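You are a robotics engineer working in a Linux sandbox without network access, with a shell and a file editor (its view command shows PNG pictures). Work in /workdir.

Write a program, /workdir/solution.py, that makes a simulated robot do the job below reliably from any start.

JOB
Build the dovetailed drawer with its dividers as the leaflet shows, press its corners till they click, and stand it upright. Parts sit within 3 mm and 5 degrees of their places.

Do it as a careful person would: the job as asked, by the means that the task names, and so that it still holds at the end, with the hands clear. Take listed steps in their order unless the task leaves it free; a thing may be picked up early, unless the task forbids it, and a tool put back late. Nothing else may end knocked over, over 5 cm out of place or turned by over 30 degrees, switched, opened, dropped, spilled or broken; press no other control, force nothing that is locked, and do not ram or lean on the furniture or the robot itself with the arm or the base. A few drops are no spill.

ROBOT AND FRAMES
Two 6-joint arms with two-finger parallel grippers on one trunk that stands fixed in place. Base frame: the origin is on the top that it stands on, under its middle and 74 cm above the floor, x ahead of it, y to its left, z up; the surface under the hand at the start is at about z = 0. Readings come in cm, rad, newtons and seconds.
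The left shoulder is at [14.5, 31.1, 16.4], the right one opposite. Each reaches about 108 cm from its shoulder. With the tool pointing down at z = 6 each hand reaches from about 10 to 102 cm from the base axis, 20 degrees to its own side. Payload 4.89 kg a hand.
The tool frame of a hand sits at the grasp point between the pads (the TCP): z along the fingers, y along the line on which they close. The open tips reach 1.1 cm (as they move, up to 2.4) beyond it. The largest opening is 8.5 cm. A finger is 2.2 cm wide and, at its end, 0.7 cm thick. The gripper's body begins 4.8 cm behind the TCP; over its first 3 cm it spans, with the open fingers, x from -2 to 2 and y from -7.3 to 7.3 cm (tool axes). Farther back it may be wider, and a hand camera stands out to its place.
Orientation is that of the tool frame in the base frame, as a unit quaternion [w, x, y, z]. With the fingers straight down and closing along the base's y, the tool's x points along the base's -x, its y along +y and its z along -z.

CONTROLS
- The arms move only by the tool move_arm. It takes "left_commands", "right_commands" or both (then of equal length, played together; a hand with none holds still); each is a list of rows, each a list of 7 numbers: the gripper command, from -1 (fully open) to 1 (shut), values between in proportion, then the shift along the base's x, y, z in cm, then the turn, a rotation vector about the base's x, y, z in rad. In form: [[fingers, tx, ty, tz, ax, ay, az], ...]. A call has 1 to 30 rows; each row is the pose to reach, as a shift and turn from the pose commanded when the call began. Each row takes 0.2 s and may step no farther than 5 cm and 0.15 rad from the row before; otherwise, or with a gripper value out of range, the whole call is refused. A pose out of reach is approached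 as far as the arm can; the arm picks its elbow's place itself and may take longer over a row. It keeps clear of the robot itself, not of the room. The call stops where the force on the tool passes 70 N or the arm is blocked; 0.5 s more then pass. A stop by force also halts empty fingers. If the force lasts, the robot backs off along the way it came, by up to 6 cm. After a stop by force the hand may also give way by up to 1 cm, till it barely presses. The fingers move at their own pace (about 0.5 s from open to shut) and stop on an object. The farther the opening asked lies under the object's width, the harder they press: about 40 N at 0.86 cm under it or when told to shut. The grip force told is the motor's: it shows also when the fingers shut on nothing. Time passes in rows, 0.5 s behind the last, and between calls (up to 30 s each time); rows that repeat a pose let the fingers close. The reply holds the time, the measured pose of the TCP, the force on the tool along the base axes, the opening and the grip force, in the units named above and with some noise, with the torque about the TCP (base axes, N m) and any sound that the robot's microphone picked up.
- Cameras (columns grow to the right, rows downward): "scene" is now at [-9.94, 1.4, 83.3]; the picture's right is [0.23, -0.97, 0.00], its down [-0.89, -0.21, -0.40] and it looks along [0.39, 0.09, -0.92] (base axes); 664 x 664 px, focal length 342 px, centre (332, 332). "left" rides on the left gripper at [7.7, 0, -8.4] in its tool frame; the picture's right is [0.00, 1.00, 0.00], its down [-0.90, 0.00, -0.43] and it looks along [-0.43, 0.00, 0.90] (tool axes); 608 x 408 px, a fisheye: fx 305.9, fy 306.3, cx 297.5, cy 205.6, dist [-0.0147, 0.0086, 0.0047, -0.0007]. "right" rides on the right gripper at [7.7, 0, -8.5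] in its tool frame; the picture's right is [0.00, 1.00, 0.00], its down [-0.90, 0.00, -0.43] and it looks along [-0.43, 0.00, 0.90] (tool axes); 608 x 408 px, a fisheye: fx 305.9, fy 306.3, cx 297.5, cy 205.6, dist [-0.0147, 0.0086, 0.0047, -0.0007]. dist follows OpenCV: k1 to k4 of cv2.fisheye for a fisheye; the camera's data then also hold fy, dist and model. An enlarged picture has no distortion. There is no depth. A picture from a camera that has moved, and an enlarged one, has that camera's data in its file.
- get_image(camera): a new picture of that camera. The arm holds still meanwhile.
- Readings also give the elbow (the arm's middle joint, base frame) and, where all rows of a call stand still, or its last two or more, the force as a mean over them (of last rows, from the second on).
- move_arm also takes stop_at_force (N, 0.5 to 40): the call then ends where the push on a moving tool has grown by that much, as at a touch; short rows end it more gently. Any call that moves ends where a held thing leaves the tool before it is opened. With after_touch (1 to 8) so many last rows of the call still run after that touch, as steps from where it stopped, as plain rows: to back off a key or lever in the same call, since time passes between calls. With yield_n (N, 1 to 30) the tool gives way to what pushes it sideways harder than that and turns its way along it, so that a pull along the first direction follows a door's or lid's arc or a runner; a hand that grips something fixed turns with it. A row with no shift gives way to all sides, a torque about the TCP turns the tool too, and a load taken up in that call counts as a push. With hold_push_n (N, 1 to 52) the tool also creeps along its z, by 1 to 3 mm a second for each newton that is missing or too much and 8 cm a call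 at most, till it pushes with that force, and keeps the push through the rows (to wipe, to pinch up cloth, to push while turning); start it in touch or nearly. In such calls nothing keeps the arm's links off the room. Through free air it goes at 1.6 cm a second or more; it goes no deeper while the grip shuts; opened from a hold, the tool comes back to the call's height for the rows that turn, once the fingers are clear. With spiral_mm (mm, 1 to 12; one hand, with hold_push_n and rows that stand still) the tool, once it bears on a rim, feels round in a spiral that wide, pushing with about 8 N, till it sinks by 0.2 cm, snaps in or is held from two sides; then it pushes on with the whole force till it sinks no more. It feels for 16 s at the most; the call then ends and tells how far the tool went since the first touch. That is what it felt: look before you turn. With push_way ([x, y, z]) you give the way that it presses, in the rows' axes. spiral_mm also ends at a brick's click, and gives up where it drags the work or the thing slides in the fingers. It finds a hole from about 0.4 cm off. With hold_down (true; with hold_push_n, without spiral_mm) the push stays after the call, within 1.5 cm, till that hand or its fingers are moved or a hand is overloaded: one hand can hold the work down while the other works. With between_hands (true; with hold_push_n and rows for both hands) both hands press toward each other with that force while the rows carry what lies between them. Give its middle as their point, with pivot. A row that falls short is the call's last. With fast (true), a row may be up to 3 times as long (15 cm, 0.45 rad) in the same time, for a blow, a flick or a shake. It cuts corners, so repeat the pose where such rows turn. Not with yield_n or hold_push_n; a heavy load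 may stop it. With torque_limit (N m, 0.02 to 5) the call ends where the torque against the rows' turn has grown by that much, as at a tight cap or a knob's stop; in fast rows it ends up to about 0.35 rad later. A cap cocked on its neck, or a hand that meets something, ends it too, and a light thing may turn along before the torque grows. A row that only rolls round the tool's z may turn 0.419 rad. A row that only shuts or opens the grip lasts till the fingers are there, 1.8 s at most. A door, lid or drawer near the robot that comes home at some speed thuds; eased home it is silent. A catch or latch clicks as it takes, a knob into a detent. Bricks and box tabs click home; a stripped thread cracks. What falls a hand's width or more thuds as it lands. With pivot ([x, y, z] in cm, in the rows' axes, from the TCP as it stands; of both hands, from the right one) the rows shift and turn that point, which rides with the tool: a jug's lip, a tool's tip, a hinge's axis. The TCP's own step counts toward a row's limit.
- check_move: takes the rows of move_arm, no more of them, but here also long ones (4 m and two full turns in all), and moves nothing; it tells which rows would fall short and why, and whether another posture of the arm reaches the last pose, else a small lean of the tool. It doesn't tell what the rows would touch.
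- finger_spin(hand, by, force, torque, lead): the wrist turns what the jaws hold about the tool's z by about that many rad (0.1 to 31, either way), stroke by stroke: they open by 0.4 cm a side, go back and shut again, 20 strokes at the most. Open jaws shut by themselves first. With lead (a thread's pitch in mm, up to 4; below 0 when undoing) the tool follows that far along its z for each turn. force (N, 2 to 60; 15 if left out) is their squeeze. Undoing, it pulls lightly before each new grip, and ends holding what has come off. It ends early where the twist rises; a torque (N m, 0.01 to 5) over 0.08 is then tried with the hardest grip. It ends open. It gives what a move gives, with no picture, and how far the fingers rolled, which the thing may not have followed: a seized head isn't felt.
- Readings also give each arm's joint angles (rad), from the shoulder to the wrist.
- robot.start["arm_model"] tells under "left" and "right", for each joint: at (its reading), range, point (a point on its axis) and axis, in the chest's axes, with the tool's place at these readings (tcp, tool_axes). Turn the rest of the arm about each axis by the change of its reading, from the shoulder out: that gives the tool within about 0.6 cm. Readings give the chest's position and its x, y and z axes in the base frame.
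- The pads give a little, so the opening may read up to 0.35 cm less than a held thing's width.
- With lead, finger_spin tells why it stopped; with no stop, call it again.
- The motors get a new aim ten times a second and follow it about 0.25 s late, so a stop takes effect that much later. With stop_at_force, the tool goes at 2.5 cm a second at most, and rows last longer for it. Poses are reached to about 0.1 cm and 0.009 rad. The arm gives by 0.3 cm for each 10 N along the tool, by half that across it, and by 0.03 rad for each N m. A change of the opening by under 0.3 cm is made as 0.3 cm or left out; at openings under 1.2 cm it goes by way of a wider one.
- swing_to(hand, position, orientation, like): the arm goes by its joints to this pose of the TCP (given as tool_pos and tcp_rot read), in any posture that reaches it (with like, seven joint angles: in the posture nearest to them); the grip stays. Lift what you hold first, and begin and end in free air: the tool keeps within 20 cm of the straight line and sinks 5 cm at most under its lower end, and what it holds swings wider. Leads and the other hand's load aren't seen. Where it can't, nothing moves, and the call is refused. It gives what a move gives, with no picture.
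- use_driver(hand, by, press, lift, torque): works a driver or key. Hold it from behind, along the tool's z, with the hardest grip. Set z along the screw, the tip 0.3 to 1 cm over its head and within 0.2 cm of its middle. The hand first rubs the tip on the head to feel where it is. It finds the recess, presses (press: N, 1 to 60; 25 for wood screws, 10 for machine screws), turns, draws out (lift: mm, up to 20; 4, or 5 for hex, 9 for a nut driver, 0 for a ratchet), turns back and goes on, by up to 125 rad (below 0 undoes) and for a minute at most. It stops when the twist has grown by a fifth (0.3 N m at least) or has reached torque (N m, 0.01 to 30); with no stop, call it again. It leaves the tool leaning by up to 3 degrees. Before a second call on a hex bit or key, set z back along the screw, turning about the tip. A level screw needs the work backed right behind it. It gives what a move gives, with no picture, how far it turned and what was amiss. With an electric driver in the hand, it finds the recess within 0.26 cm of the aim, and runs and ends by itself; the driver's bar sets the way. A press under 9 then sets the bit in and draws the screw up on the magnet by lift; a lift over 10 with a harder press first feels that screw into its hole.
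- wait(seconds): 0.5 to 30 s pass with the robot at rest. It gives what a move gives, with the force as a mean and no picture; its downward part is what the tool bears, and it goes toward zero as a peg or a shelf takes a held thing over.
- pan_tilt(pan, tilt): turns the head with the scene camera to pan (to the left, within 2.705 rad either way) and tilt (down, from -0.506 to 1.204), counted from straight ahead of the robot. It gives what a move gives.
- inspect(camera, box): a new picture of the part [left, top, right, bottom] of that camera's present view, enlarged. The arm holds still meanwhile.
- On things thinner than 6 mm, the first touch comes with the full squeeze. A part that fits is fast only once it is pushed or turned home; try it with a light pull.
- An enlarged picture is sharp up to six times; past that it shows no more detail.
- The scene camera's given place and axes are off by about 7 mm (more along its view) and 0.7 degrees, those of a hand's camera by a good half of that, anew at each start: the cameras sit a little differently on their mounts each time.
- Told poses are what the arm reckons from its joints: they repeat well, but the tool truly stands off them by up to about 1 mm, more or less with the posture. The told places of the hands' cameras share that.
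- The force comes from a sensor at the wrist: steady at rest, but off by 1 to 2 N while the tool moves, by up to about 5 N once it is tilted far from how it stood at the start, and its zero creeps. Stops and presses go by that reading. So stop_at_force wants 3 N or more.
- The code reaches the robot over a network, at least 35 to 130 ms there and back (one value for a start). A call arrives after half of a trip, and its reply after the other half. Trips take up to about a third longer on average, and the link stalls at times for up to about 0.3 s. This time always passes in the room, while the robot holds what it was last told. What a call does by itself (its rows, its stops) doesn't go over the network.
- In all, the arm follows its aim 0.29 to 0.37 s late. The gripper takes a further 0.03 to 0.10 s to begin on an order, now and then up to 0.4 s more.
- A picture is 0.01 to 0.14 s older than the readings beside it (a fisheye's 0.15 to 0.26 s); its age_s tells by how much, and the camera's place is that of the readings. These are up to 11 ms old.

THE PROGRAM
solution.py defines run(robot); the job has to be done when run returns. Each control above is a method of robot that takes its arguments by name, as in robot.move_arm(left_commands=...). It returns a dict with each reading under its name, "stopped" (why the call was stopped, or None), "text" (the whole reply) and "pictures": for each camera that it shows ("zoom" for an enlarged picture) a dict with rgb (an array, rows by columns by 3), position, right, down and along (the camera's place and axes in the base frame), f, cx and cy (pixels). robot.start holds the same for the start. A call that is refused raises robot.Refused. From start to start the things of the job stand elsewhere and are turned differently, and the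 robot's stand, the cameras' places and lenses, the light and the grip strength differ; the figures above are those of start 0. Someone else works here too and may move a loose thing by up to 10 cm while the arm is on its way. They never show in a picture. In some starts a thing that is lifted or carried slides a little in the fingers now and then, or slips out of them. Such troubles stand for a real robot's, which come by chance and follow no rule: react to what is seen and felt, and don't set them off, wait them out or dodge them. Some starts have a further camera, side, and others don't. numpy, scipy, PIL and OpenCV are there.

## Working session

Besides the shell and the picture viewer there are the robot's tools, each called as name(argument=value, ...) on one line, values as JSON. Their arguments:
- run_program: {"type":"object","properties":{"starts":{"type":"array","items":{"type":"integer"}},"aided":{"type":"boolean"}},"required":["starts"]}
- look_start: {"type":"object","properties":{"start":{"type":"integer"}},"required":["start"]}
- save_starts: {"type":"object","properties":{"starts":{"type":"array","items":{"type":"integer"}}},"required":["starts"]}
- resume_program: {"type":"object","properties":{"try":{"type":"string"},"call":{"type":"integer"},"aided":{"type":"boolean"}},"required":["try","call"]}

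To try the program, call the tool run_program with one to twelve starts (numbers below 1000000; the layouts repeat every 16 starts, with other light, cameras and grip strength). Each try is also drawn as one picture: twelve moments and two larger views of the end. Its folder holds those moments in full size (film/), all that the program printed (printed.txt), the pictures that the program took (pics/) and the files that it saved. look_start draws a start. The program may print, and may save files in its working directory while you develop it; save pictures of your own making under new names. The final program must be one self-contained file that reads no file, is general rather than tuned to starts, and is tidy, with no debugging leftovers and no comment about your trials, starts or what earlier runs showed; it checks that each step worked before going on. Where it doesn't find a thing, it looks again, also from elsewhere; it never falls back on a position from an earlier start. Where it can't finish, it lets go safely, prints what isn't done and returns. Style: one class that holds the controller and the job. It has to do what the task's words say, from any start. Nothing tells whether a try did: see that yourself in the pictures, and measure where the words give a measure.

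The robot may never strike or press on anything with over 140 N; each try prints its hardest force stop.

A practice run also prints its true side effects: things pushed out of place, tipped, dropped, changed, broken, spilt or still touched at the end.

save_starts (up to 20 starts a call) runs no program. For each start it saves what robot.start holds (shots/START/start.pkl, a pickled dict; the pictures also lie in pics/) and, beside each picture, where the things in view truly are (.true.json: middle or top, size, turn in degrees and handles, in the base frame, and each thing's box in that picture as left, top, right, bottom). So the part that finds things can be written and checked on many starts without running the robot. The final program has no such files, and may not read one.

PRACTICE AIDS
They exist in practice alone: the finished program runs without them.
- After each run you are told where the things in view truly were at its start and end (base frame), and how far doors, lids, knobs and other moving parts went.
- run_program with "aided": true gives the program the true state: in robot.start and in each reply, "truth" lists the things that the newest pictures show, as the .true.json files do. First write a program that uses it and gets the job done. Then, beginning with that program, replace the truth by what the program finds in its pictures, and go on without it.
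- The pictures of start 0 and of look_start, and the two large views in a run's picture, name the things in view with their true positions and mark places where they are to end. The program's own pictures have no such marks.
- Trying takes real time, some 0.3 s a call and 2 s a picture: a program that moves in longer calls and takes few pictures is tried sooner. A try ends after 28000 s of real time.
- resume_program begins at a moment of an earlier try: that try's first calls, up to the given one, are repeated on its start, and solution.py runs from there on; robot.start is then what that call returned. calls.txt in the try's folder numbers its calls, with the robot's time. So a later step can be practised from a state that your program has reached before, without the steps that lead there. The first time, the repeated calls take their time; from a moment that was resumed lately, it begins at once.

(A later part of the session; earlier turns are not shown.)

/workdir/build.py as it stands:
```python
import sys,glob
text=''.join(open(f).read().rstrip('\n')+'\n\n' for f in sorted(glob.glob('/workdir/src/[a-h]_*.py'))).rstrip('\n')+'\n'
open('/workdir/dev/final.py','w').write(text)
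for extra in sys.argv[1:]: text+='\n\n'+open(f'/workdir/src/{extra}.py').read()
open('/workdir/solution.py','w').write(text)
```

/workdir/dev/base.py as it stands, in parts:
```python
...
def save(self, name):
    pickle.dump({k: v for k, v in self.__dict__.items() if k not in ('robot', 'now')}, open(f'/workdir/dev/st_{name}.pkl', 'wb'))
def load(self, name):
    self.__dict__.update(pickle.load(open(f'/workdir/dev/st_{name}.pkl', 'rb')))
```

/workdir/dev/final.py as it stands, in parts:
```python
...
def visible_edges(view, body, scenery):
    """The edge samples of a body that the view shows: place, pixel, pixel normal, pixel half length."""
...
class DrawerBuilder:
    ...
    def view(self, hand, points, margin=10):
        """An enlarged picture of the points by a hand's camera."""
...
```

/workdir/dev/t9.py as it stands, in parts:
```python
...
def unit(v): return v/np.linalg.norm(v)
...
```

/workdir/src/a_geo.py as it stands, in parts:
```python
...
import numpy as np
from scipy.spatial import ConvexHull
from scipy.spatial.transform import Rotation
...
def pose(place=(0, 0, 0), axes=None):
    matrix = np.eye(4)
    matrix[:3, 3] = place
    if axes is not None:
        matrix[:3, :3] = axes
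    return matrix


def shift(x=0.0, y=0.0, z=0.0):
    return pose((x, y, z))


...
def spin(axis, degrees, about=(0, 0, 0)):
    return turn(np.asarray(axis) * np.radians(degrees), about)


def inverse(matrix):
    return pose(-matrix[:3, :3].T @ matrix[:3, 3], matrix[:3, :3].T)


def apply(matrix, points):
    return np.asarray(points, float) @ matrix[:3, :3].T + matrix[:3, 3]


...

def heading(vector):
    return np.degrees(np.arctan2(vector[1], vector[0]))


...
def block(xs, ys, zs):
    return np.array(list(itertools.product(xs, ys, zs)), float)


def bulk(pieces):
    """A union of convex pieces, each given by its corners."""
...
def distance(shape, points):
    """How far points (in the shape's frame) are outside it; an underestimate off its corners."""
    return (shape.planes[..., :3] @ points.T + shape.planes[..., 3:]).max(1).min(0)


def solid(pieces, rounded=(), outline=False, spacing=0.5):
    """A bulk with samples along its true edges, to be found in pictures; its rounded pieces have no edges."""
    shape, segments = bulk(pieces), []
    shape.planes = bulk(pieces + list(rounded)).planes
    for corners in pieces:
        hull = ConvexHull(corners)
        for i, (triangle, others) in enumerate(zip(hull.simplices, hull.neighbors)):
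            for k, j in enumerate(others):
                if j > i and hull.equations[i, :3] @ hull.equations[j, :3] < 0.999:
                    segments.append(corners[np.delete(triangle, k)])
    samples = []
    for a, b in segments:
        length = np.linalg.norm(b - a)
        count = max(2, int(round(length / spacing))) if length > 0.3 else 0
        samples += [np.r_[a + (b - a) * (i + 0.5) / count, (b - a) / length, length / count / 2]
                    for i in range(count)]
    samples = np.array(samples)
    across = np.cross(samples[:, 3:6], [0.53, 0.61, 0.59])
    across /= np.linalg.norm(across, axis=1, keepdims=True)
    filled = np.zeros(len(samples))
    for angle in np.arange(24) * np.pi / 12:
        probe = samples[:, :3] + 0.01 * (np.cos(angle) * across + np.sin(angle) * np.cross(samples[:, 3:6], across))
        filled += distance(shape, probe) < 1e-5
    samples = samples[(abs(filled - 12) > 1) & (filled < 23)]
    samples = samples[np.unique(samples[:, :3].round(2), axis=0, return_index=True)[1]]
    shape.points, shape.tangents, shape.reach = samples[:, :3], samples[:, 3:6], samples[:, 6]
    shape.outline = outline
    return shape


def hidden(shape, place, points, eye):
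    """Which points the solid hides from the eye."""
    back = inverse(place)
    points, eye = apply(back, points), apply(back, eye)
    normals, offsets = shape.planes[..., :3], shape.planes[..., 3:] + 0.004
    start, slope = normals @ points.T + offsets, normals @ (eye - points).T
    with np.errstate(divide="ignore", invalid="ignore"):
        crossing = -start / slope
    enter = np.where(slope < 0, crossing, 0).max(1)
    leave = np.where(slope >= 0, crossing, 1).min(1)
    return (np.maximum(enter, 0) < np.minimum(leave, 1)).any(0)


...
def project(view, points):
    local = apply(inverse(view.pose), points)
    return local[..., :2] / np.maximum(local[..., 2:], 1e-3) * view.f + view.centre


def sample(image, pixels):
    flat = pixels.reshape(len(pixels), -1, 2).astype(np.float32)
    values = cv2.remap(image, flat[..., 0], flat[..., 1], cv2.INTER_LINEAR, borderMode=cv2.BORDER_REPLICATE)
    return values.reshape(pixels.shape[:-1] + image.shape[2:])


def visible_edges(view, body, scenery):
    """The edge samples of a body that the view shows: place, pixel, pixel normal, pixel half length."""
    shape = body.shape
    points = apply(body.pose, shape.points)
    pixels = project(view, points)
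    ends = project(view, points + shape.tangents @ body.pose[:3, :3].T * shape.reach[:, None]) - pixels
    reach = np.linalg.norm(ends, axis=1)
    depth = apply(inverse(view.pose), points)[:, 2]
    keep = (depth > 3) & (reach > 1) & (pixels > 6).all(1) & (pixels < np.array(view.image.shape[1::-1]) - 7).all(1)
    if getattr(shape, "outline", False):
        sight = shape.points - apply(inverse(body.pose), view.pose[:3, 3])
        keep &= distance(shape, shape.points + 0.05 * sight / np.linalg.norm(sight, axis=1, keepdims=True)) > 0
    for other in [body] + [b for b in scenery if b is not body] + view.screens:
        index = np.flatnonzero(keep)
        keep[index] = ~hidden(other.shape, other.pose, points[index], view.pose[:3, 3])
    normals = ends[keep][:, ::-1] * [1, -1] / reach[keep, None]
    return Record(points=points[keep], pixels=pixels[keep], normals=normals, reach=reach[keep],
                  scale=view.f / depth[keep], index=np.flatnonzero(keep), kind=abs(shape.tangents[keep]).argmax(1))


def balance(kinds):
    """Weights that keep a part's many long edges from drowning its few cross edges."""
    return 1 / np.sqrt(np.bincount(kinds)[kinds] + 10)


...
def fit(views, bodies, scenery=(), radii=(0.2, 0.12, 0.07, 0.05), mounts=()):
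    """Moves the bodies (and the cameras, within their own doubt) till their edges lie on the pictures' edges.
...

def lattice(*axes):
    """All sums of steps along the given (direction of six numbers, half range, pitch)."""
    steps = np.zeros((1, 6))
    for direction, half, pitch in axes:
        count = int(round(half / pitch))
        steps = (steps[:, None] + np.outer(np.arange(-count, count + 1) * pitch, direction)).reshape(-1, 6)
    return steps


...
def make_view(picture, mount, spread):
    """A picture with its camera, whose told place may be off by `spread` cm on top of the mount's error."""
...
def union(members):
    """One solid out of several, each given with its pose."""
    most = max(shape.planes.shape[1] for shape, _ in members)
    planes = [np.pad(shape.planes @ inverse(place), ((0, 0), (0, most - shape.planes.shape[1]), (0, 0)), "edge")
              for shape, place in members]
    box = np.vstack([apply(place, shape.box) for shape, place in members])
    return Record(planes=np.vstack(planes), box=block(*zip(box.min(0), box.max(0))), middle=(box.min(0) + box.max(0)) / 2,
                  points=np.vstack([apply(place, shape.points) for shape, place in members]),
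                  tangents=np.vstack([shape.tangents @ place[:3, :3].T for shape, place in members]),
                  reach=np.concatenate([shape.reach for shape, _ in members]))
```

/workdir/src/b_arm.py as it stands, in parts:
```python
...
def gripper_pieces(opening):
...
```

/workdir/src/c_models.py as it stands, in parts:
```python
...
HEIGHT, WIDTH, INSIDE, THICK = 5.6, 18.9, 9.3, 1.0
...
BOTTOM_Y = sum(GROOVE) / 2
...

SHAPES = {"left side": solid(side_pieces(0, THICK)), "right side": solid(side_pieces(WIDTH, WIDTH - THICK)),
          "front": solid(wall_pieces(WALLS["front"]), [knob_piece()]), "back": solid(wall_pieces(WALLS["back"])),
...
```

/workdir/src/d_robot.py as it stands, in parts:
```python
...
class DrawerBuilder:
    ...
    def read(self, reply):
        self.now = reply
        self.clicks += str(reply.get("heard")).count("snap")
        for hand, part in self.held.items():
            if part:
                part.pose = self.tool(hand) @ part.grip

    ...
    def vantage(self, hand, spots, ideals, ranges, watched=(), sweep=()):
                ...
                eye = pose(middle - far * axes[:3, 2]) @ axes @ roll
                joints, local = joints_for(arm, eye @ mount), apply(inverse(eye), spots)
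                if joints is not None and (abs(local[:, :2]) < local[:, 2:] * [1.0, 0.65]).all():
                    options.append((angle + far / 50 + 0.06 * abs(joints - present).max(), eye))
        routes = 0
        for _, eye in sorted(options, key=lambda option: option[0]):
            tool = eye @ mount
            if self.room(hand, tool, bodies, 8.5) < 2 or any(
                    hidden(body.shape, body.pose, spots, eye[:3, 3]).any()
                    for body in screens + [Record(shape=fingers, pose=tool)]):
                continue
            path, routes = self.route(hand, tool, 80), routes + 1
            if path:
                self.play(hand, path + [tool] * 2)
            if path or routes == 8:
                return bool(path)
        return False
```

```bash
cd /workdir/dev; python3 - <<'E'
import json,glob
for n in range(16):
    out=[]
    for f in sorted(glob.glob(f'/workdir/shots/{n}/pics/*.true.json')):
        for t in json.load(open(f))['things']:
            if not any(t['name']==u['name'] and t['centre']==u['centre'] for u in out): out.append(t)
    names=[t['name'] for t in out]
    need=['left drawer side','right drawer side','drawer front','drawer back','drawer bottom','drawer leaflet','bottom holder','board holder']
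    print(n,[k for k in need if k not in names],names.count('long divider'),names.count('short divider'))
print(out[0])
E
ls ../runs/038_start0 ../runs/038_start0/*/ | head -40; ls ../shots; du -sh ../runs; df -h /workdir | tail -1
```

```text
0 [] 2 2
1 ['board holder'] 2 2
2 ['board holder'] 2 2
3 [] 2 2
4 ['board holder'] 2 2
5 ['board holder'] 2 2
6 ['board holder'] 2 2
7 ['board holder'] 2 2
8 [] 2 2
9 [] 2 2
10 [] 2 2
11 [] 2 2
12 ['bottom holder', 'board holder'] 2 2
13 [] 2 2
14 ['drawer leaflet'] 2 2
15 [] 2 2
{'name': 'left drawer side', 'centre': [34.9, -4.2, 0.7], 'size': [21.0, 5.6, 1.0], 'yaw': -20.0, 'tilt': 0, 'foot_top_z': [0.2, 1.2], 'box': [80, -88, 165, 60]}
../runs/038_start0:
calls.txt
film
film.png
pics
printed.txt
solution.py
survey.pkl

../runs/038_start0/film/:
00_0s.png
01_6s.png
02_6s.png
03_12s.png
04_12s.png
05_14s.png
06_14s.png
07_21s.png
08_21s.png
09_30s.png
10_30s.png
11_33s.png

../runs/038_start0/pics/:
000_left.json
000_left.png
000_right.json
000_right.png
000_scene.json
000_scene.png
008_scene.json
008_scene.png
009_zoom.json
009_zoom.png
011_zoom.json
011_zoom.png
013_zoom.json
013_zoom.png
016_zoom.json
016_zoom.png
0
1
10
11
12
13
14
15
2
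3
4
5
6
7
8
9
587M	../runs
/dev/vda        252G  2.0G   80G   3% /
```

```bash
cd /workdir/dev; cat > lab.py <<'E'
import sys,glob,pickle,json
sys.path.insert(0,'/workdir/dev')
import numpy as np, cv2
from PIL import Image
from final import *
np.set_printoptions(precision=2,suppress=True,linewidth=170)
def survey(n):
    return pickle.load(open(glob.glob(f'/workdir/runs/03[89]_start{n}/survey.pkl')[0],'rb'))
def tile(ims,cols,out='/workdir/pics/m.png',size=None):
    if size: ims=[cv2.resize(i,(size,int(size*i.shape[0]/i.shape[1])),interpolation=cv2.INTER_AREA) for i in ims]
    h=max(i.shape[0] for i in ims);w=max(i.shape[1] for i in ims);rows=(len(ims)+cols-1)//cols
    M=np.zeros((rows*h,cols*w,3),np.uint8)
    for k,i in enumerate(ims): M[(k//cols)*h:(k//cols)*h+i.shape[0],(k%cols)*w:(k%cols)*w+i.shape[1]]=i
    Image.fromarray(M).save(out)
def overlay(view,bodies,scenery=(),k=1,gain=None):
    gain=gain or float(np.clip(110/view.image.mean(),1,2.5))
    im=np.clip(view.image*gain,0,255).astype(np.uint8)
    if k!=1: im=cv2.resize(im,None,fx=k,fy=k,interpolation=cv2.INTER_CUBIC)
    cols=[(0,255,255),(255,0,255),(255,255,0),(0,255,0),(80,120,255),(255,80,80)]
    for i,b in enumerate(bodies):
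        e=visible_edges(view,b,list(bodies)+list(scenery))
        for p,n,r in zip(e.pixels,e.normals,e.reach):
            t=np.array([-n[1],n[0]])*r*0.45
            a,c=((p-t+.5)*k-.5)*16,((p+t+.5)*k-.5)*16
            cv2.line(im,tuple(a.astype(int).tolist()),tuple(c.astype(int).tolist()),cols[i%6],1,cv2.LINE_AA,4)
    return im
E
python3 - <<'E'
from lab import *
ims=[]
for n in (0,10):
    s=survey(n); print([(c,p['rgb'].shape,round(p['f'])) for c,p,t in s]); ims+=[p['rgb'] for c,p,t in s[1:]]
tile(ims,3,size=560)
E
```

```text
[('scene', (664, 664, 3), 342), ('scene', (664, 664, 3), 628), ('left', (608, 608, 3), 423), ('left', (608, 608, 3), 423), ('left', (608, 608, 3), 426), ('right', (608, 608, 3), 422), ('right', (608, 608, 3), 402)]
[('scene', (664, 664, 3), 335), ('scene', (664, 664, 3), 659), ('left', (608, 608, 3), 420), ('left', (608, 608, 3), 419), ('left', (608, 608, 3), 424), ('right', (608, 608, 3), 425), ('right', (608, 608, 3), 403)]
```

View /workdir/pics/m.png

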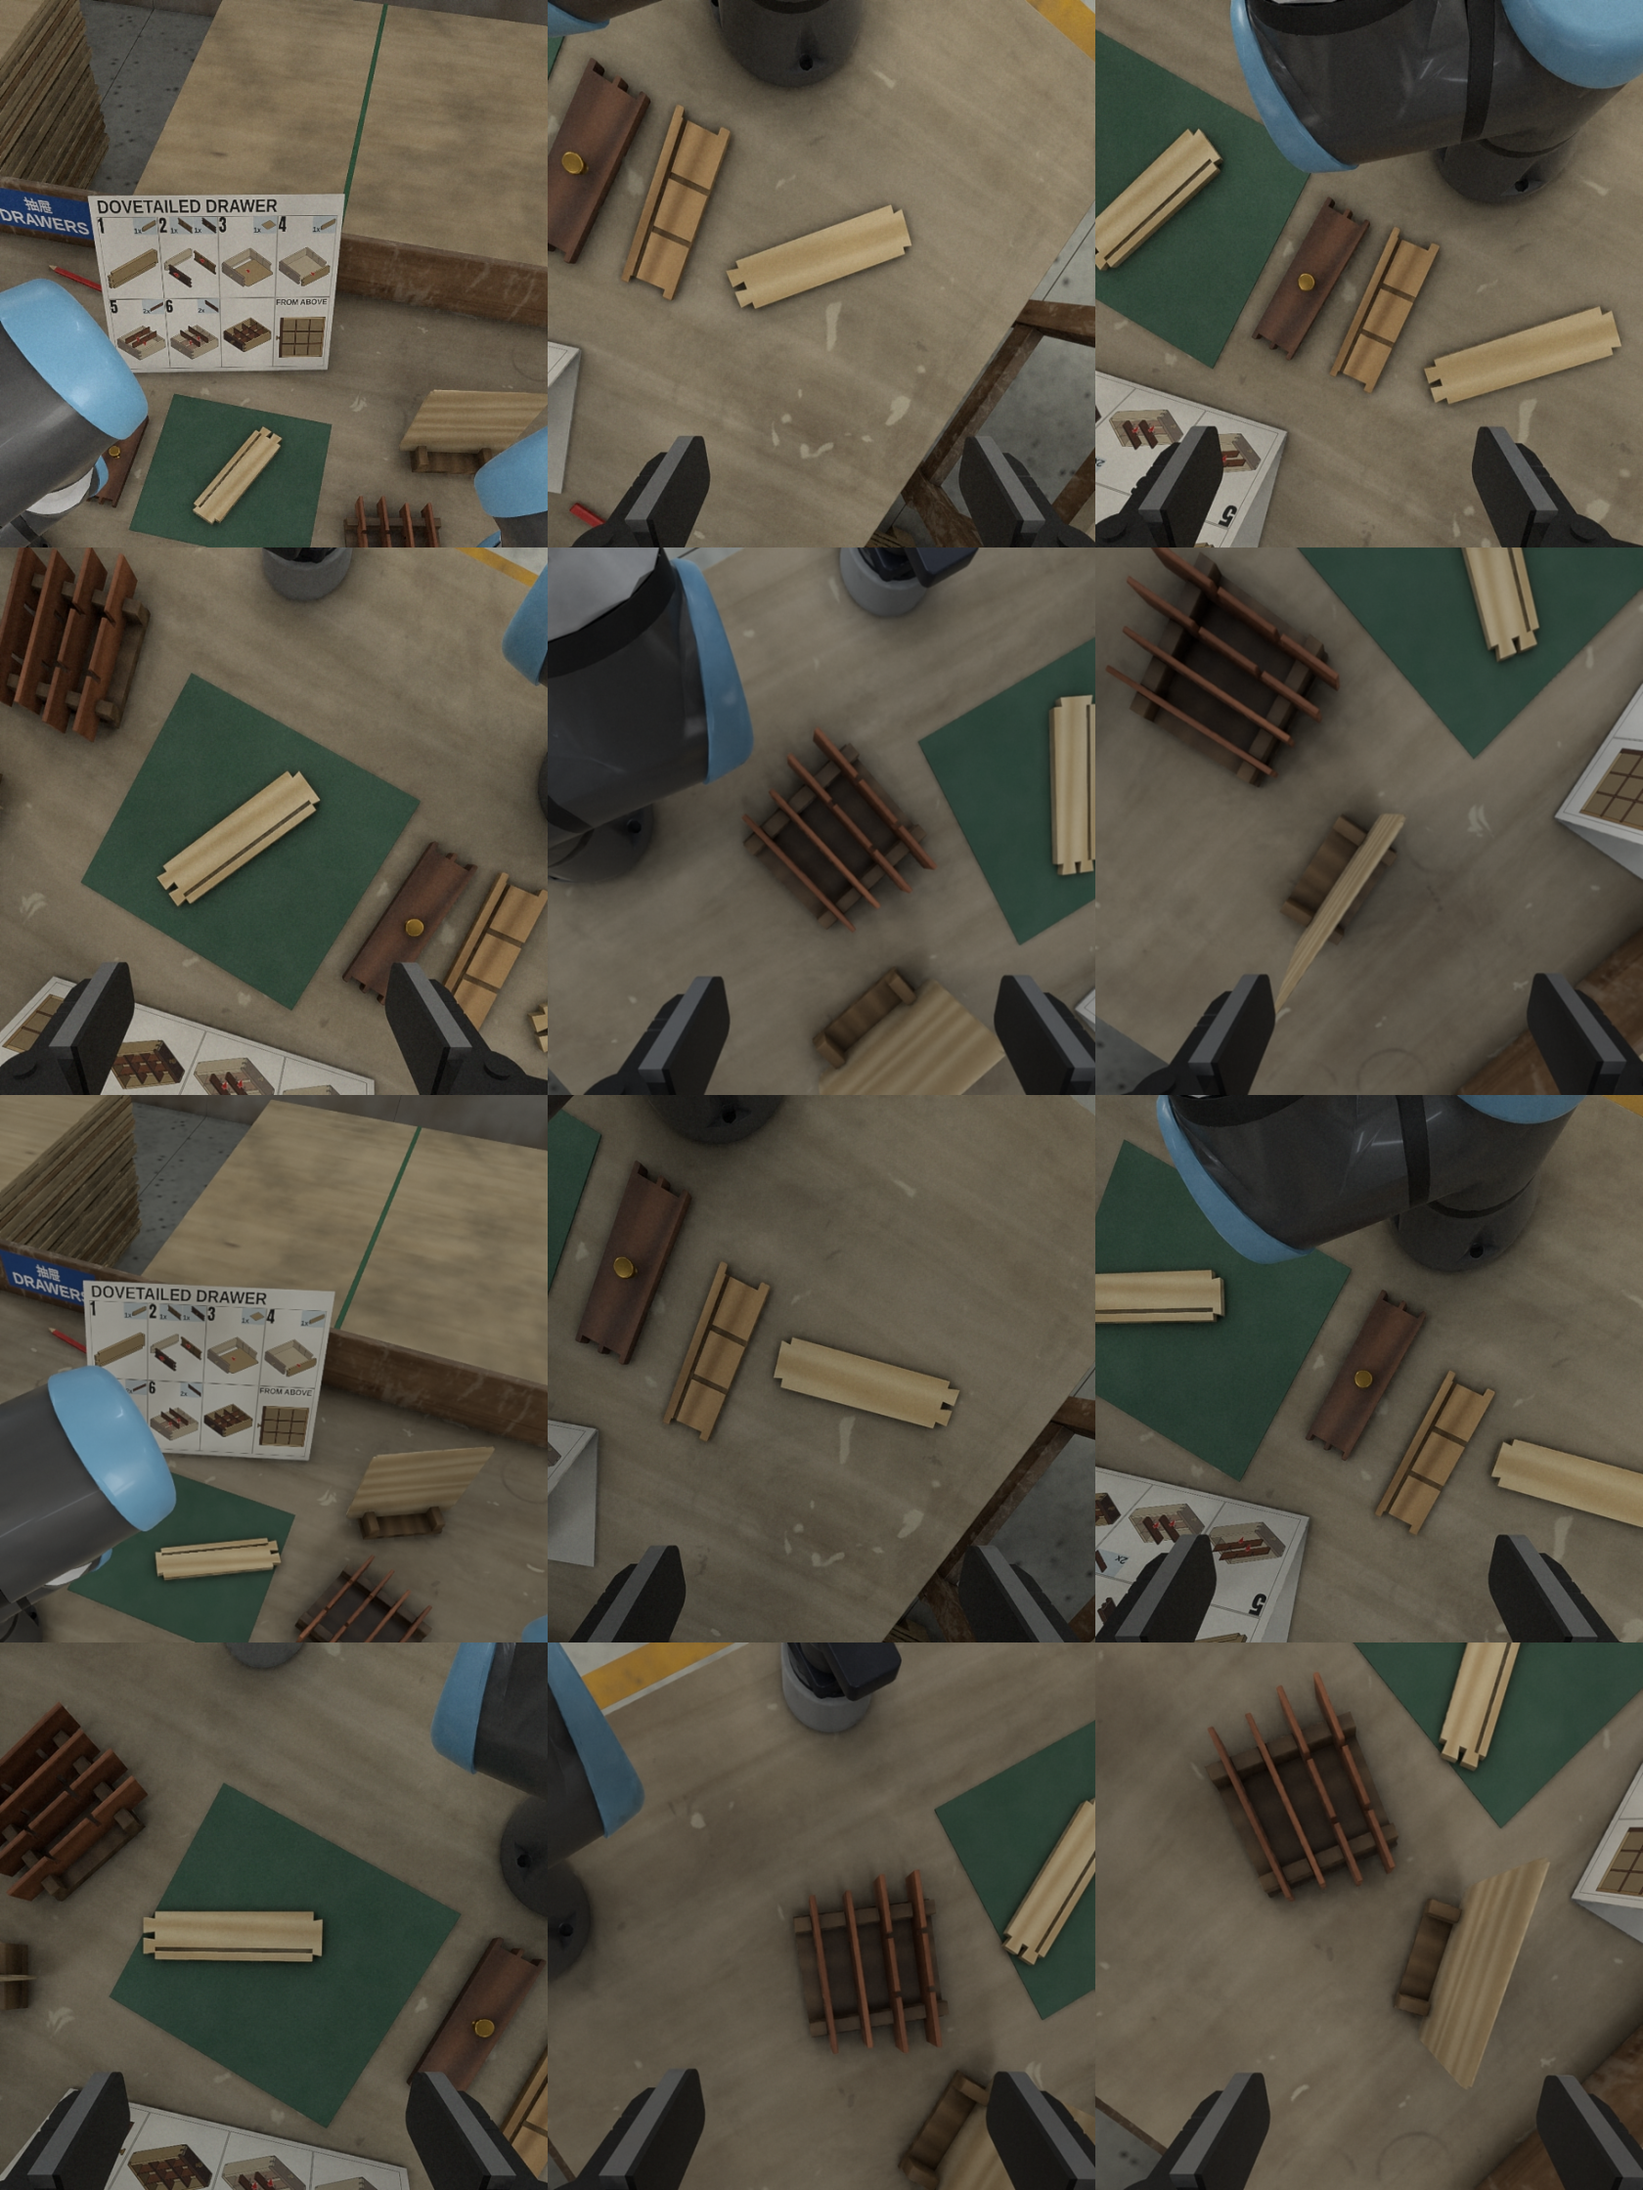

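```bash
cd /workdir/dev; cat > truths.py <<'E'
import json,glob
MATS={0:(30.5,11.7),1:(32.5,0),2:(32,10.5),3:(30.6,.8),4:(31.4,9.4),5:(26,-4.2),6:(32.2,0),7:(32.1,0),8:(26.9,-9.8),9:(33.1,10.1),10:(30.5,18.8),11:(33,9.5),12:(33.6,-9.8),13:(31.8,0),14:(30,19.6),15:(32,.4)}
def things(n):
    out=[]
    for f in sorted(glob.glob(f'/workdir/shots/{n}/pics/*.true.json')):
        for t in json.load(open(f))['things']:
            if not any(t['name']==u['name'] and t['centre']==u['centre'] for u in out): out.append(t)
    return out
E
python3 - <<'E'
from lab import *
from truths import *
for t in things(0): print(t['name'],t['centre'],t['size'],t['yaw'],t.get('foot_top_z'))
# rectified rack and holder
ims=[]
for n,name,k,z in ((0,'board holder',5,2.8),(9,'board holder',5,2.8),(13,'board holder',5,1.0),(0,'bottom holder',6,3.4),(9,'bottom holder',6,3.4),(11,'bottom holder',6,3.4)):
    t=[t for t in things(n) if t['name']==name][0]
    v=make_view(survey(n)[k][1],Record(pose=np.eye(4)),.1)
    a=np.arange(-11,11,.04)
    g=np.stack(np.meshgrid(a,-a,z,indexing='xy'),-1)[:,:,0]
    P=shift(*t['centre'][:2])@spin(Z,t['yaw'])
    im=np.clip(sample(v.image,project(v,apply(P,g)))*2.2,0,255).astype(np.uint8)
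    print(n,name,'eye',apply(inverse(P),v.pose[:3,3]))
    for c in range(-10,11):
        p=int((c+11)/.04); im[:6+6*(c%5==0),p]=255; im[p,:6+6*(c%5==0)]=255
    ims.append(im)
tile(ims,3)
E
```

```text
left drawer side [31.9, 9.3, 0.7] [21.0, 5.6, 1.0] 156.0 [0.2, 1.2]
drawer bottom [45.2, -27.3, 9.9] [19.3, 17.7, 0.4] 101.0 [1.0, 18.7]
long divider [21.2, -14.1, 2.9] [19.3, 0.6, 3.8] 13.0 [1.0, 4.8]
short divider [22.8, -21.5, 2.9] [16.8, 0.6, 3.8] 13.0 [1.0, 4.8]
long divider [22.0, -17.8, 2.9] [19.3, 0.6, 3.8] 13.0 [1.0, 4.8]
short divider [23.7, -25.2, 2.9] [16.8, 0.6, 3.8] 13.0 [1.0, 4.8]
drawer front [30.4, 31.5, 1.5] [3.0, 5.6, 18.9] -86.0 [0.0, 3.0]
drawer back [29.2, 40.9, 0.5] [1.0, 5.6, 18.9] -84.0 [0.0, 1.0]
right drawer side [25.7, 57.0, 0.5] [21.0, 5.6, 1.0] 140.0 [0.0, 1.0]
drawer leaflet [62.9, 20.1, 13.3] [42.0, 19.3, 26.5] -76.0 [0.0, 26.5]
bottom holder [45.0, -27.3, 1.7] [8.0, 14.0, 3.4] 11.0 [0.0, 3.4]
carpenter pencil [70.0, 52.0, 0.4] [15.0, 1.3, 0.8] 75.0 [0.0, 0.8]
board holder [22.4, -19.6, 1.4] [16.0, 14.0, 2.8] -77.0 [0.0, 2.8]
0 board holder eye [ 4.08 -2.14 45.6 ]
9 board holder eye [ 5.47  3.25 45.52]
13 board holder eye [ 3.42 -6.21 45.59]
0 bottom holder eye [-2.63  7.5  45.56]
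9 bottom holder eye [-5.14  0.98 45.54]
11 bottom holder eye [-0.1  -2.7  45.52]
```

View /workdir/pics/m.png

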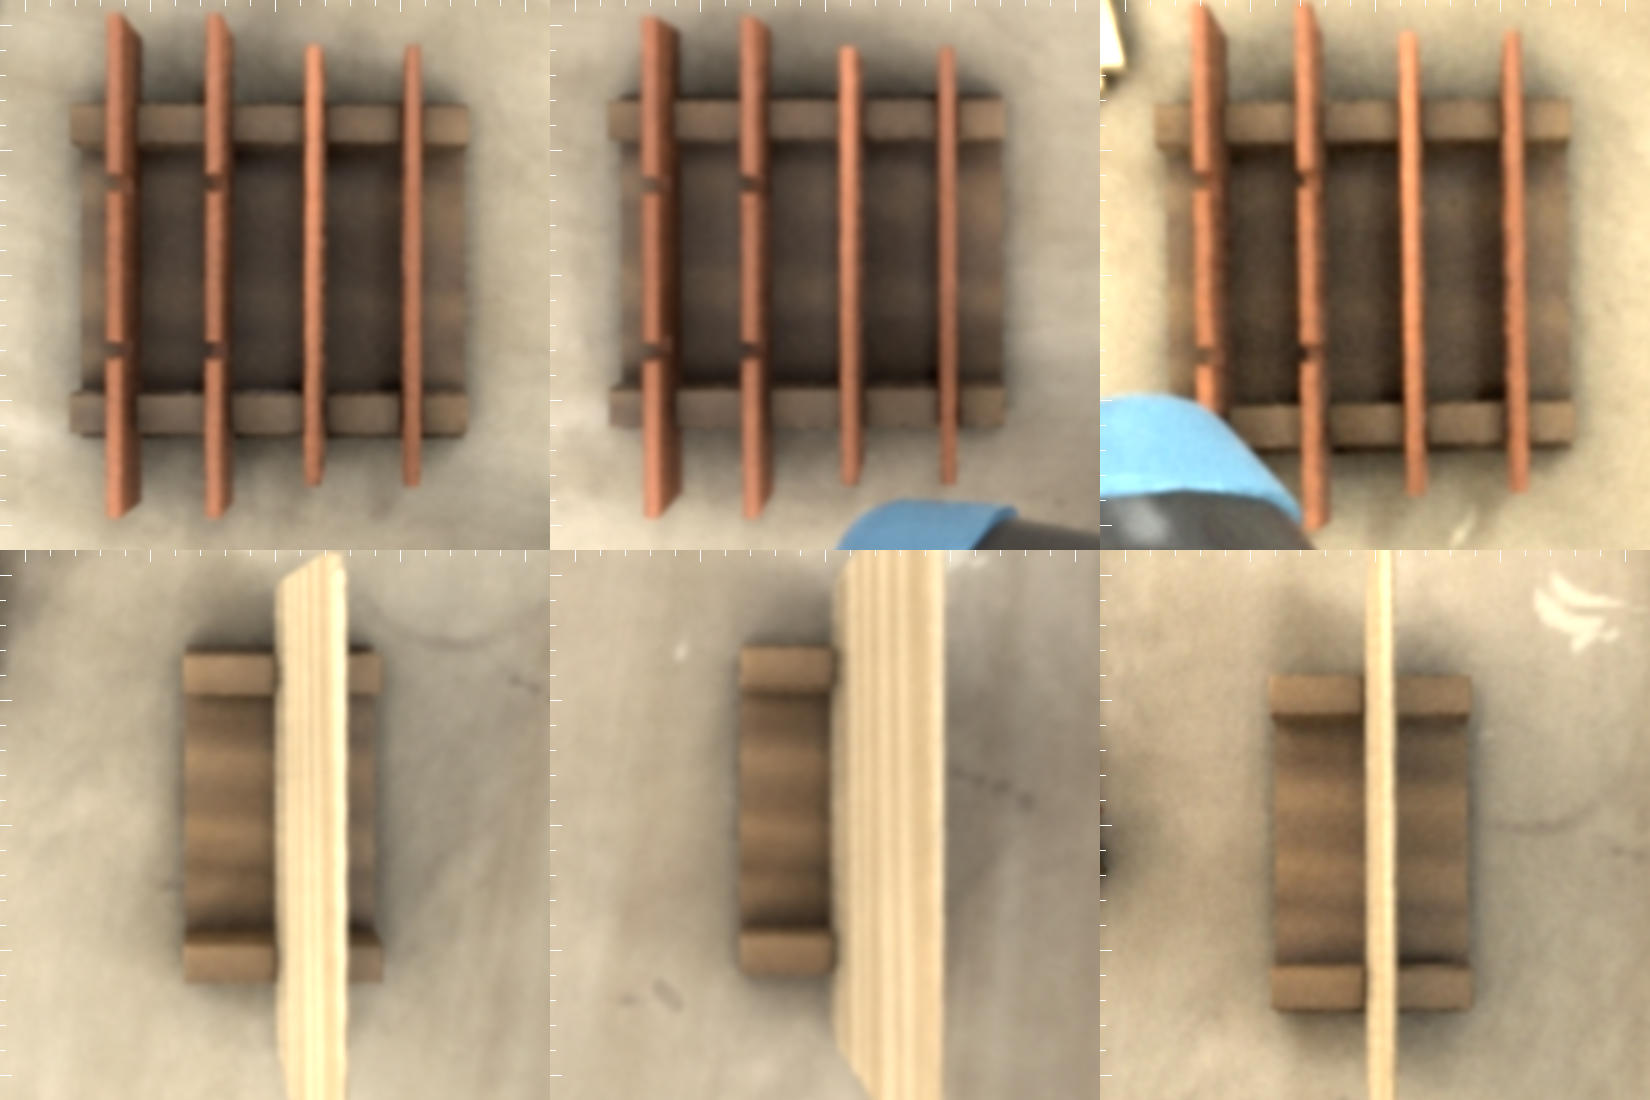

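```bash
cd /workdir; python3 - <<'E'
import re
p='src/a_geo.py'; s=open(p).read()
s=s.replace("from scipy.spatial import ConvexHull","from scipy import fft\nfrom scipy.spatial import ConvexHull")
s=s.replace("    shape.outline = outline\n","    shape.outline = np.full(len(samples), outline)\n")
s=s.replace('''    if getattr(shape, "outline", False):
        sight = shape.points - apply(inverse(body.pose), view.pose[:3, 3])
        keep &= distance(shape, shape.points + 0.05 * sight / np.linalg.norm(sight, axis=1, keepdims=True)) > 0
''','''    if shape.outline.any():
        sight = shape.points - apply(inverse(body.pose), view.pose[:3, 3])
        keep &= ~shape.outline | (distance(shape, shape.points + 0.05 * unit(sight)) > 0)
''')
s=s.replace('''def heading(vector):''','''def unit(vectors):
    return vectors / np.linalg.norm(vectors, axis=-1, keepdims=True)


def heading(vector):''')
s=s.replace('''    across = np.cross(samples[:, 3:6], [0.53, 0.61, 0.59])
    across /= np.linalg.norm(across, axis=1, keepdims=True)
''','''    across = unit(np.cross(samples[:, 3:6], [0.53, 0.61, 0.59]))
''')
s=s.replace('''def hidden(shape, place, points, eye):
    """Which points the solid hides from the eye."""
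    back = inverse(place)
    points, eye = apply(back, points), apply(back, eye)
    normals, offsets = shape.planes[..., :3], shape.planes[..., 3:] + 0.004
''','''def hidden(body, points, eye):
    """Which points a body, be it a solid or a set of balls, hides from the eye."""
    if hasattr(body, "balls"):
        rays, centres = points - eye, body.balls[:, :3] - eye
        along = np.clip(centres @ rays.T / (rays ** 2).sum(1), 0, 1)
        return (np.linalg.norm(along[..., None] * rays - centres[:, None], axis=2) < body.balls[:, 3:]).any(0)
    back = inverse(body.pose)
    points, eye = apply(back, points), apply(back, eye)
    normals, offsets = body.shape.planes[..., :3], body.shape.planes[..., 3:] + 0.004
''')
s=s.replace("~hidden(other.shape, other.pose, points[index], view.pose[:3, 3])","~hidden(other, points[index], view.pose[:3, 3])")
s=s.replace('''                  reach=np.concatenate([shape.reach for shape, _ in members]))''','''                  reach=np.concatenate([shape.reach for shape, _ in members]),
                  outline=np.concatenate([shape.outline for shape, _ in members]))''')
s=s.replace('''def lattice(*axes):''','''def framed(view, points):
    """Which points lie in the picture with no arm before them."""
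    pixels = project(view, points)
    inside = (pixels > 6).all(1) & (pixels < np.array(view.image.shape[1::-1]) - 7).all(1)
    for screen in view.screens:
        inside[inside] = ~hidden(screen, points[inside], view.pose[:3, 3])
    return inside


def scan(view, body, middle, reach, count=6):
    """The likeliest poses of a body, slid and turned over the table within reach of `middle`: its level edges
    are correlated with the edges of the picture as laid out flat at their height."""
    size, pitch = 256, (reach + 12) / 128
    shape, centre = body.shape, apply(body.pose, body.shape.middle)
    points, tangents = apply(body.pose, shape.points), shape.tangents @ body.pose[:3, :3].T
    level = (abs(tangents[:, 2]) < 0.1) & ~hidden(body, points, centre + 45 * Z)
    places, ways = (points - centre) @ [1, 1j, 0], (tangents @ [1, 1j, 0]) ** 2
    weights = ways * shape.reach * balance(abs(shape.tangents).argmax(1))
    axis = (np.arange(size) - size // 2) * pitch
    layers = []
    for height in np.unique(points[level, 2].round()):
        layer = level & (points[:, 2].round() == height)
        grid = np.stack(np.meshgrid(middle[0] + axis, middle[1] + axis, points[layer, 2].mean(), indexing="ij"), -1)[:, :, 0]
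        pixels = project(view, grid)
        plan = cv2.GaussianBlur(sample(view.image, pixels), (0, 0), 0.8)
        field = -((cv2.Sobel(plan, cv2.CV_32F, 0, 1) + 1j * cv2.Sobel(plan, cv2.CV_32F, 1, 0)) ** 2).sum(2)
        field *= ((pixels > 0) & (pixels < view.image.shape[1::-1])).all(2) / (abs(field) + 30 * np.sqrt(abs(field)) + 1)
        layers.append((layer, fft.fft2(field.astype(np.complex64))))
    peaks = []
    for yaw in range(0, 360, 3):
        twist, product = np.exp(1j * np.radians(yaw)), 0
        for layer, spectrum in layers:
            cells, template = places[layer] * twist / pitch, np.zeros((size, size), np.complex64)
            np.add.at(template, (cells.real.round().astype(int), cells.imag.round().astype(int)), weights[layer] * twist ** 2)
            product = product + spectrum * fft.fft2(template).conj()
        score = fft.ifft2(product).real * (np.hypot(axis, axis[:, None]) < reach)
        i, j = np.unravel_index(score.argmax(), score.shape)
        peaks.append((score[i, j], np.array([middle[0] + axis[i], middle[1] + axis[j], centre[2]]), yaw))
    chosen = []
    for _, place, yaw in sorted(peaks, key=lambda peak: -peak[0]):
        if all(np.linalg.norm(place - other) > 2.5 or np.cos(np.radians(yaw - angle)) < 0.9 for other, angle in chosen):
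            chosen.append((place, yaw))
    return [pose(place - centre) @ spin(Z, yaw, centre) @ body.pose for place, yaw in chosen[:count]]


def lattice(*axes):''')
open(p,'w').write(s)
p='src/d_robot.py'; s=open(p).read()
s=s.replace("hidden(body.shape, body.pose, spots, eye[:3, 3])","hidden(body, spots, eye[:3, 3])")
open(p,'w').write(s)
p='src/c_models.py'; s=open(p).read()
s=s.replace('''SHAPES = {''','''def stand_pieces(half, top):
    """A holder for boards that stand along its x."""
    return [block((-7, 7), (-half, half), (0, 1))] + [block((s * 5, s * 6.6), (-half, half), (1, top)) for s in (-1, 1)]


SHAPES = {"rack": solid(stand_pieces(8, 2.8)), "holder": solid(stand_pieces(4, 3.4)),
          "mat": solid([block((-15, 15), (-14, 14), (0, 0.2))]),
          "leaflet": solid([np.vstack([block((-21, 21), (-9.65, 9.65), [0]), block((-21, 21), [0], [26.5])])], spacing=1),
          ''')
open(p,'w').write(s)
E
python3 build.py; cd dev; cat > d1.py <<'E'
from lab import *
from truths import *
import time
I=np.eye(4)
KITS={'left side':[('left side',shift(z=.2))],'right side':[('right side',shift(z=1-WIDTH))],'front':[('front',shift(z=-INSIDE)@spin(Y,90))],'back':[('back',shift(z=INSIDE+1)@spin(Y,90))],
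 'rack':[('rack',I)]+[(k,shift(0,y,1)) for k,y in (('long',5.7),('long',1.9),('short',-1.9),('short',-5.7))],
 'holder':[('holder',I),('bottom',shift(0,-BOTTOM_Y,9.85-WIDTH/2))],'leaflet':[('leaflet',I)],'mat':[('mat',I)]}
def truth(n):
    T={}; ts=things(n); g=lambda k:[t for t in ts if t['name']==k]
    for k,name,o in (('left side','left drawer side',0),('right side','right drawer side',0),('front','drawer front',90),('back','drawer back',90),('holder','drawer bottom',0),('leaflet','drawer leaflet',0)):
        if g(name): T[k]=(np.array(g(name)[0]['centre'][:2]),g(name)[0]['yaw']+o)
    d=g('long divider')+g('short divider'); T['rack']=(np.mean([t['centre'][:2] for t in d],0),d[0]['yaw']); T['mat']=(np.array(MATS[n]),0)
    return T
if __name__=='__main__':
  for n in map(int,sys.argv[1:]):
    s=survey(n); T=truth(n); mat=np.array(MATS[n]); t0=time.time()
    res={k:[] for k in KITS}
    for (c,p,tools),mid in zip(s[1:],[(33,0),(0,50),(0,25),(0,0),(-6,-30),(17,-32)]):
        v=make_view(p,Record(pose=I),.01)
        if tools and c!='scene': v.screens=[Record(shape=bulk(gripper_pieces(8.5)),pose=t) for t in tools.values()]
        for k,m in KITS.items():
            if (k=='leaflet')!=(c=='scene') or k=='mat' and mid!=(0,0): continue
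            b=Record(shape=union([(SHAPES[a],q) for a,q in m]),pose=I)
            for P in scan(v,b,mat+mid,22,4):
                b.pose=P; b.doubt=[1,1,.4,.008,.008,.05]; v.stance.pose=v.stance.told
                fit([v],[b],radii=(.5,.3,.2,.15) if c!='scene' else (1,.6,.4,.3))
                cov=framed(v,apply(b.pose,b.shape.points)).mean()
                e=np.linalg.norm(centre(b)[:2]-T[k][0]) if k in T else -1; a=(heading(b.pose[:3,0])-T.get(k,(0,0))[1]+180)%360-180
                res[k].append((b.share*cov,b.share,e,a))
    print(n,'%.0fs'%(time.time()-t0))
    for k,l in res.items():
        l.sort(reverse=True); sym=k in('holder','leaflet','mat')
        ok=lambda r:r[2]<2 and (abs(r[3])<6 or sym and abs(r[3])>174)
        good=[r for r in l if ok(r)]; flip=[r for r in l if r[2]<2 and not ok(r)]; bad=[r for r in l if r[2]>=2]
        f=lambda q:'%.2f(e%.1f a%.0f)'%(q[0][0],q[0][2],q[0][3]) if q else '-'
        print('   %-10s'%k,f(good),'| flip',f(flip),'| bad',f(bad))
E
python3 d1.py 0 10
```

```text
0 21s
   left side  0.98(e0.1 a0) | flip 0.28(e0.5 a175) | bad 0.64(e31.8 a-150)
   right side 0.98(e0.3 a-1) | flip 0.73(e0.3 a179) | bad 0.98(e48.0 a16)
   front      0.69(e0.2 a-5) | flip 0.68(e0.2 a175) | bad 0.58(e25.7 a135)
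   back       0.93(e0.2 a0) | flip 0.59(e1.0 a-180) | bad 0.61(e32.0 a150)
   rack       0.70(e0.4 a-0) | flip 0.58(e0.3 a180) | bad 0.41(e3.3 a180)
   holder     0.53(e0.4 a0) | flip - | bad 0.48(e25.1 a-88)
   leaflet    0.51(e1.1 a1) | flip - | bad 0.46(e9.7 a1)
   mat        - | flip - | bad 0.93(e2.1 a90)
10 19s
   left side  0.98(e0.7 a0) | flip 0.57(e0.7 a-180) | bad 0.67(e40.7 a-115)
   right side 0.99(e0.6 a-0) | flip 0.74(e0.6 a180) | bad 0.99(e56.4 a-166)
   front      0.63(e0.6 a-6) | flip 0.63(e0.6 a174) | bad 0.64(e29.0 a112)
   back       0.95(e0.6 a0) | flip 0.60(e1.6 a-179) | bad 0.65(e39.1 a115)
   rack       0.71(e0.2 a-1) | flip 0.58(e0.2 a179) | bad 0.18(e24.8 a-43)
   holder     - | flip - | bad 0.49(e23.9 a-140)
   leaflet    - | flip - | bad 0.47(e2.3 a-180)
   mat        0.69(e1.7 a-180) | flip 0.46(e1.7 a90) | bad -
```

```bash
cd /workdir/dev; cat > d2.py <<'E'
from d1 import *
ims=[]
for n,k,i,mid in ((0,'front',3,(0,25)),(10,'holder',6,(17,-32)),(0,'leaflet',1,(33,0)),(0,'mat',4,(0,0)),(0,'holder',6,(17,-32)),(10,'leaflet',1,(33,0))):
    c,p,tools=survey(n)[i]; v=make_view(p,Record(pose=I),.01)
    b=Record(shape=union([(SHAPES[a],q) for a,q in KITS[k]]),pose=I)
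    bs=[Record(shape=b.shape,pose=P) for P in scan(v,b,np.array(MATS[n])+mid,22,2)]
    print(k,[(centre(q),heading(q.pose[:3,0])) for q in bs],truth(n)[k])
    im=overlay(v,bs[:1]); ims.append(im)
tile(ims,3,size=560)
E
python3 d2.py
```

```text
front [(array([30.77, 31.65,  0.7 ]), np.float64(0.0)), (array([30.77, 31.65,  0.7 ]), np.float64(180.0))] (array([30.4, 31.5]), 4.0)
holder [(array([ 30.5 , -14.  ,   9.35]), np.float64(159.0)), (array([ 30.5 , -14.  ,   9.35]), np.float64(-21.000000000000032))] (array([ 53.3, -12.1]), 118.0)
leaflet [(array([62.17, 19.14, 13.25]), np.float64(105.00000000000001)), (array([62.17, 19.14, 13.25]), np.float64(-75.00000000000003))] (array([62.9, 20.1]), -76.0)
mat [(array([32.09, 10.11,  0.1 ]), np.float64(89.99999999999999)), (array([32.09, 10.11,  0.1 ]), np.float64(-90.00000000000001))] (array([30.5, 11.7]), 0)
holder [(array([ 45.64, -27.21,   9.35]), np.float64(99.0)), (array([ 45.64, -27.21,   9.35]), np.float64(-81.00000000000001))] (array([ 45.2, -27.3]), 101.0)
leaflet [(array([59.52, 28.89, 13.25]), np.float64(108.0)), (array([59.52, 28.89, 13.25]), np.float64(-72.00000000000003))] (array([61.4, 28.8]), -71.0)
```

View /workdir/pics/m.png

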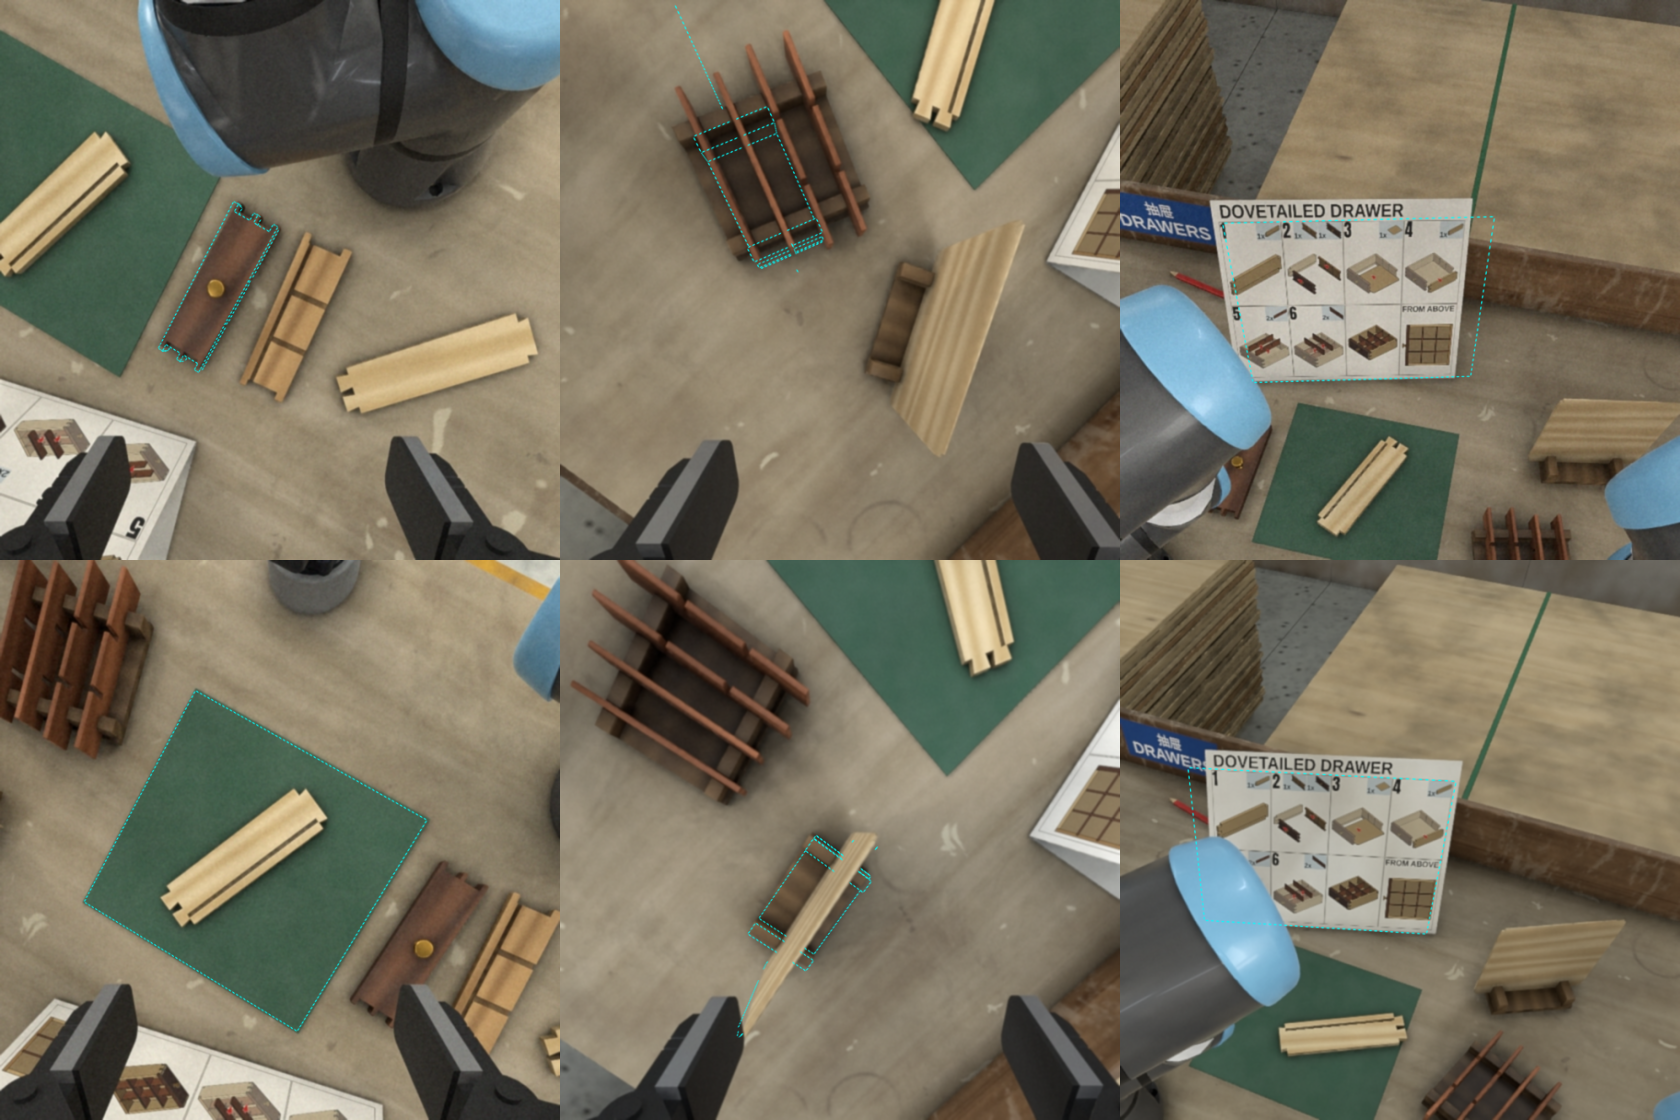

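```bash
cd /workdir/dev; cat > d3.py <<'E'
from d1 import *
ims=[]
for n in (0,3,8,12):
    c,p,tools=survey(n)[1]; v=make_view(p,Record(pose=I),.01)
    c,y=truth(n)['leaflet']
    b=Record(shape=SHAPES['leaflet'],pose=shift(*c)@spin(Z,y))
    ims.append(overlay(v,[b]))
for n,i in ((0,3),(12,4)):
    c,p,tools=survey(n)[i]; v=make_view(p,Record(pose=I),.01)
    c,y=truth(n)['leaflet']
    b=Record(shape=SHAPES['leaflet'],pose=shift(*c)@spin(Z,y))
    ims.append(overlay(v,[b]))
tile(ims,3,size=560)
E
python3 d3.py
```

```text
(no output)
```

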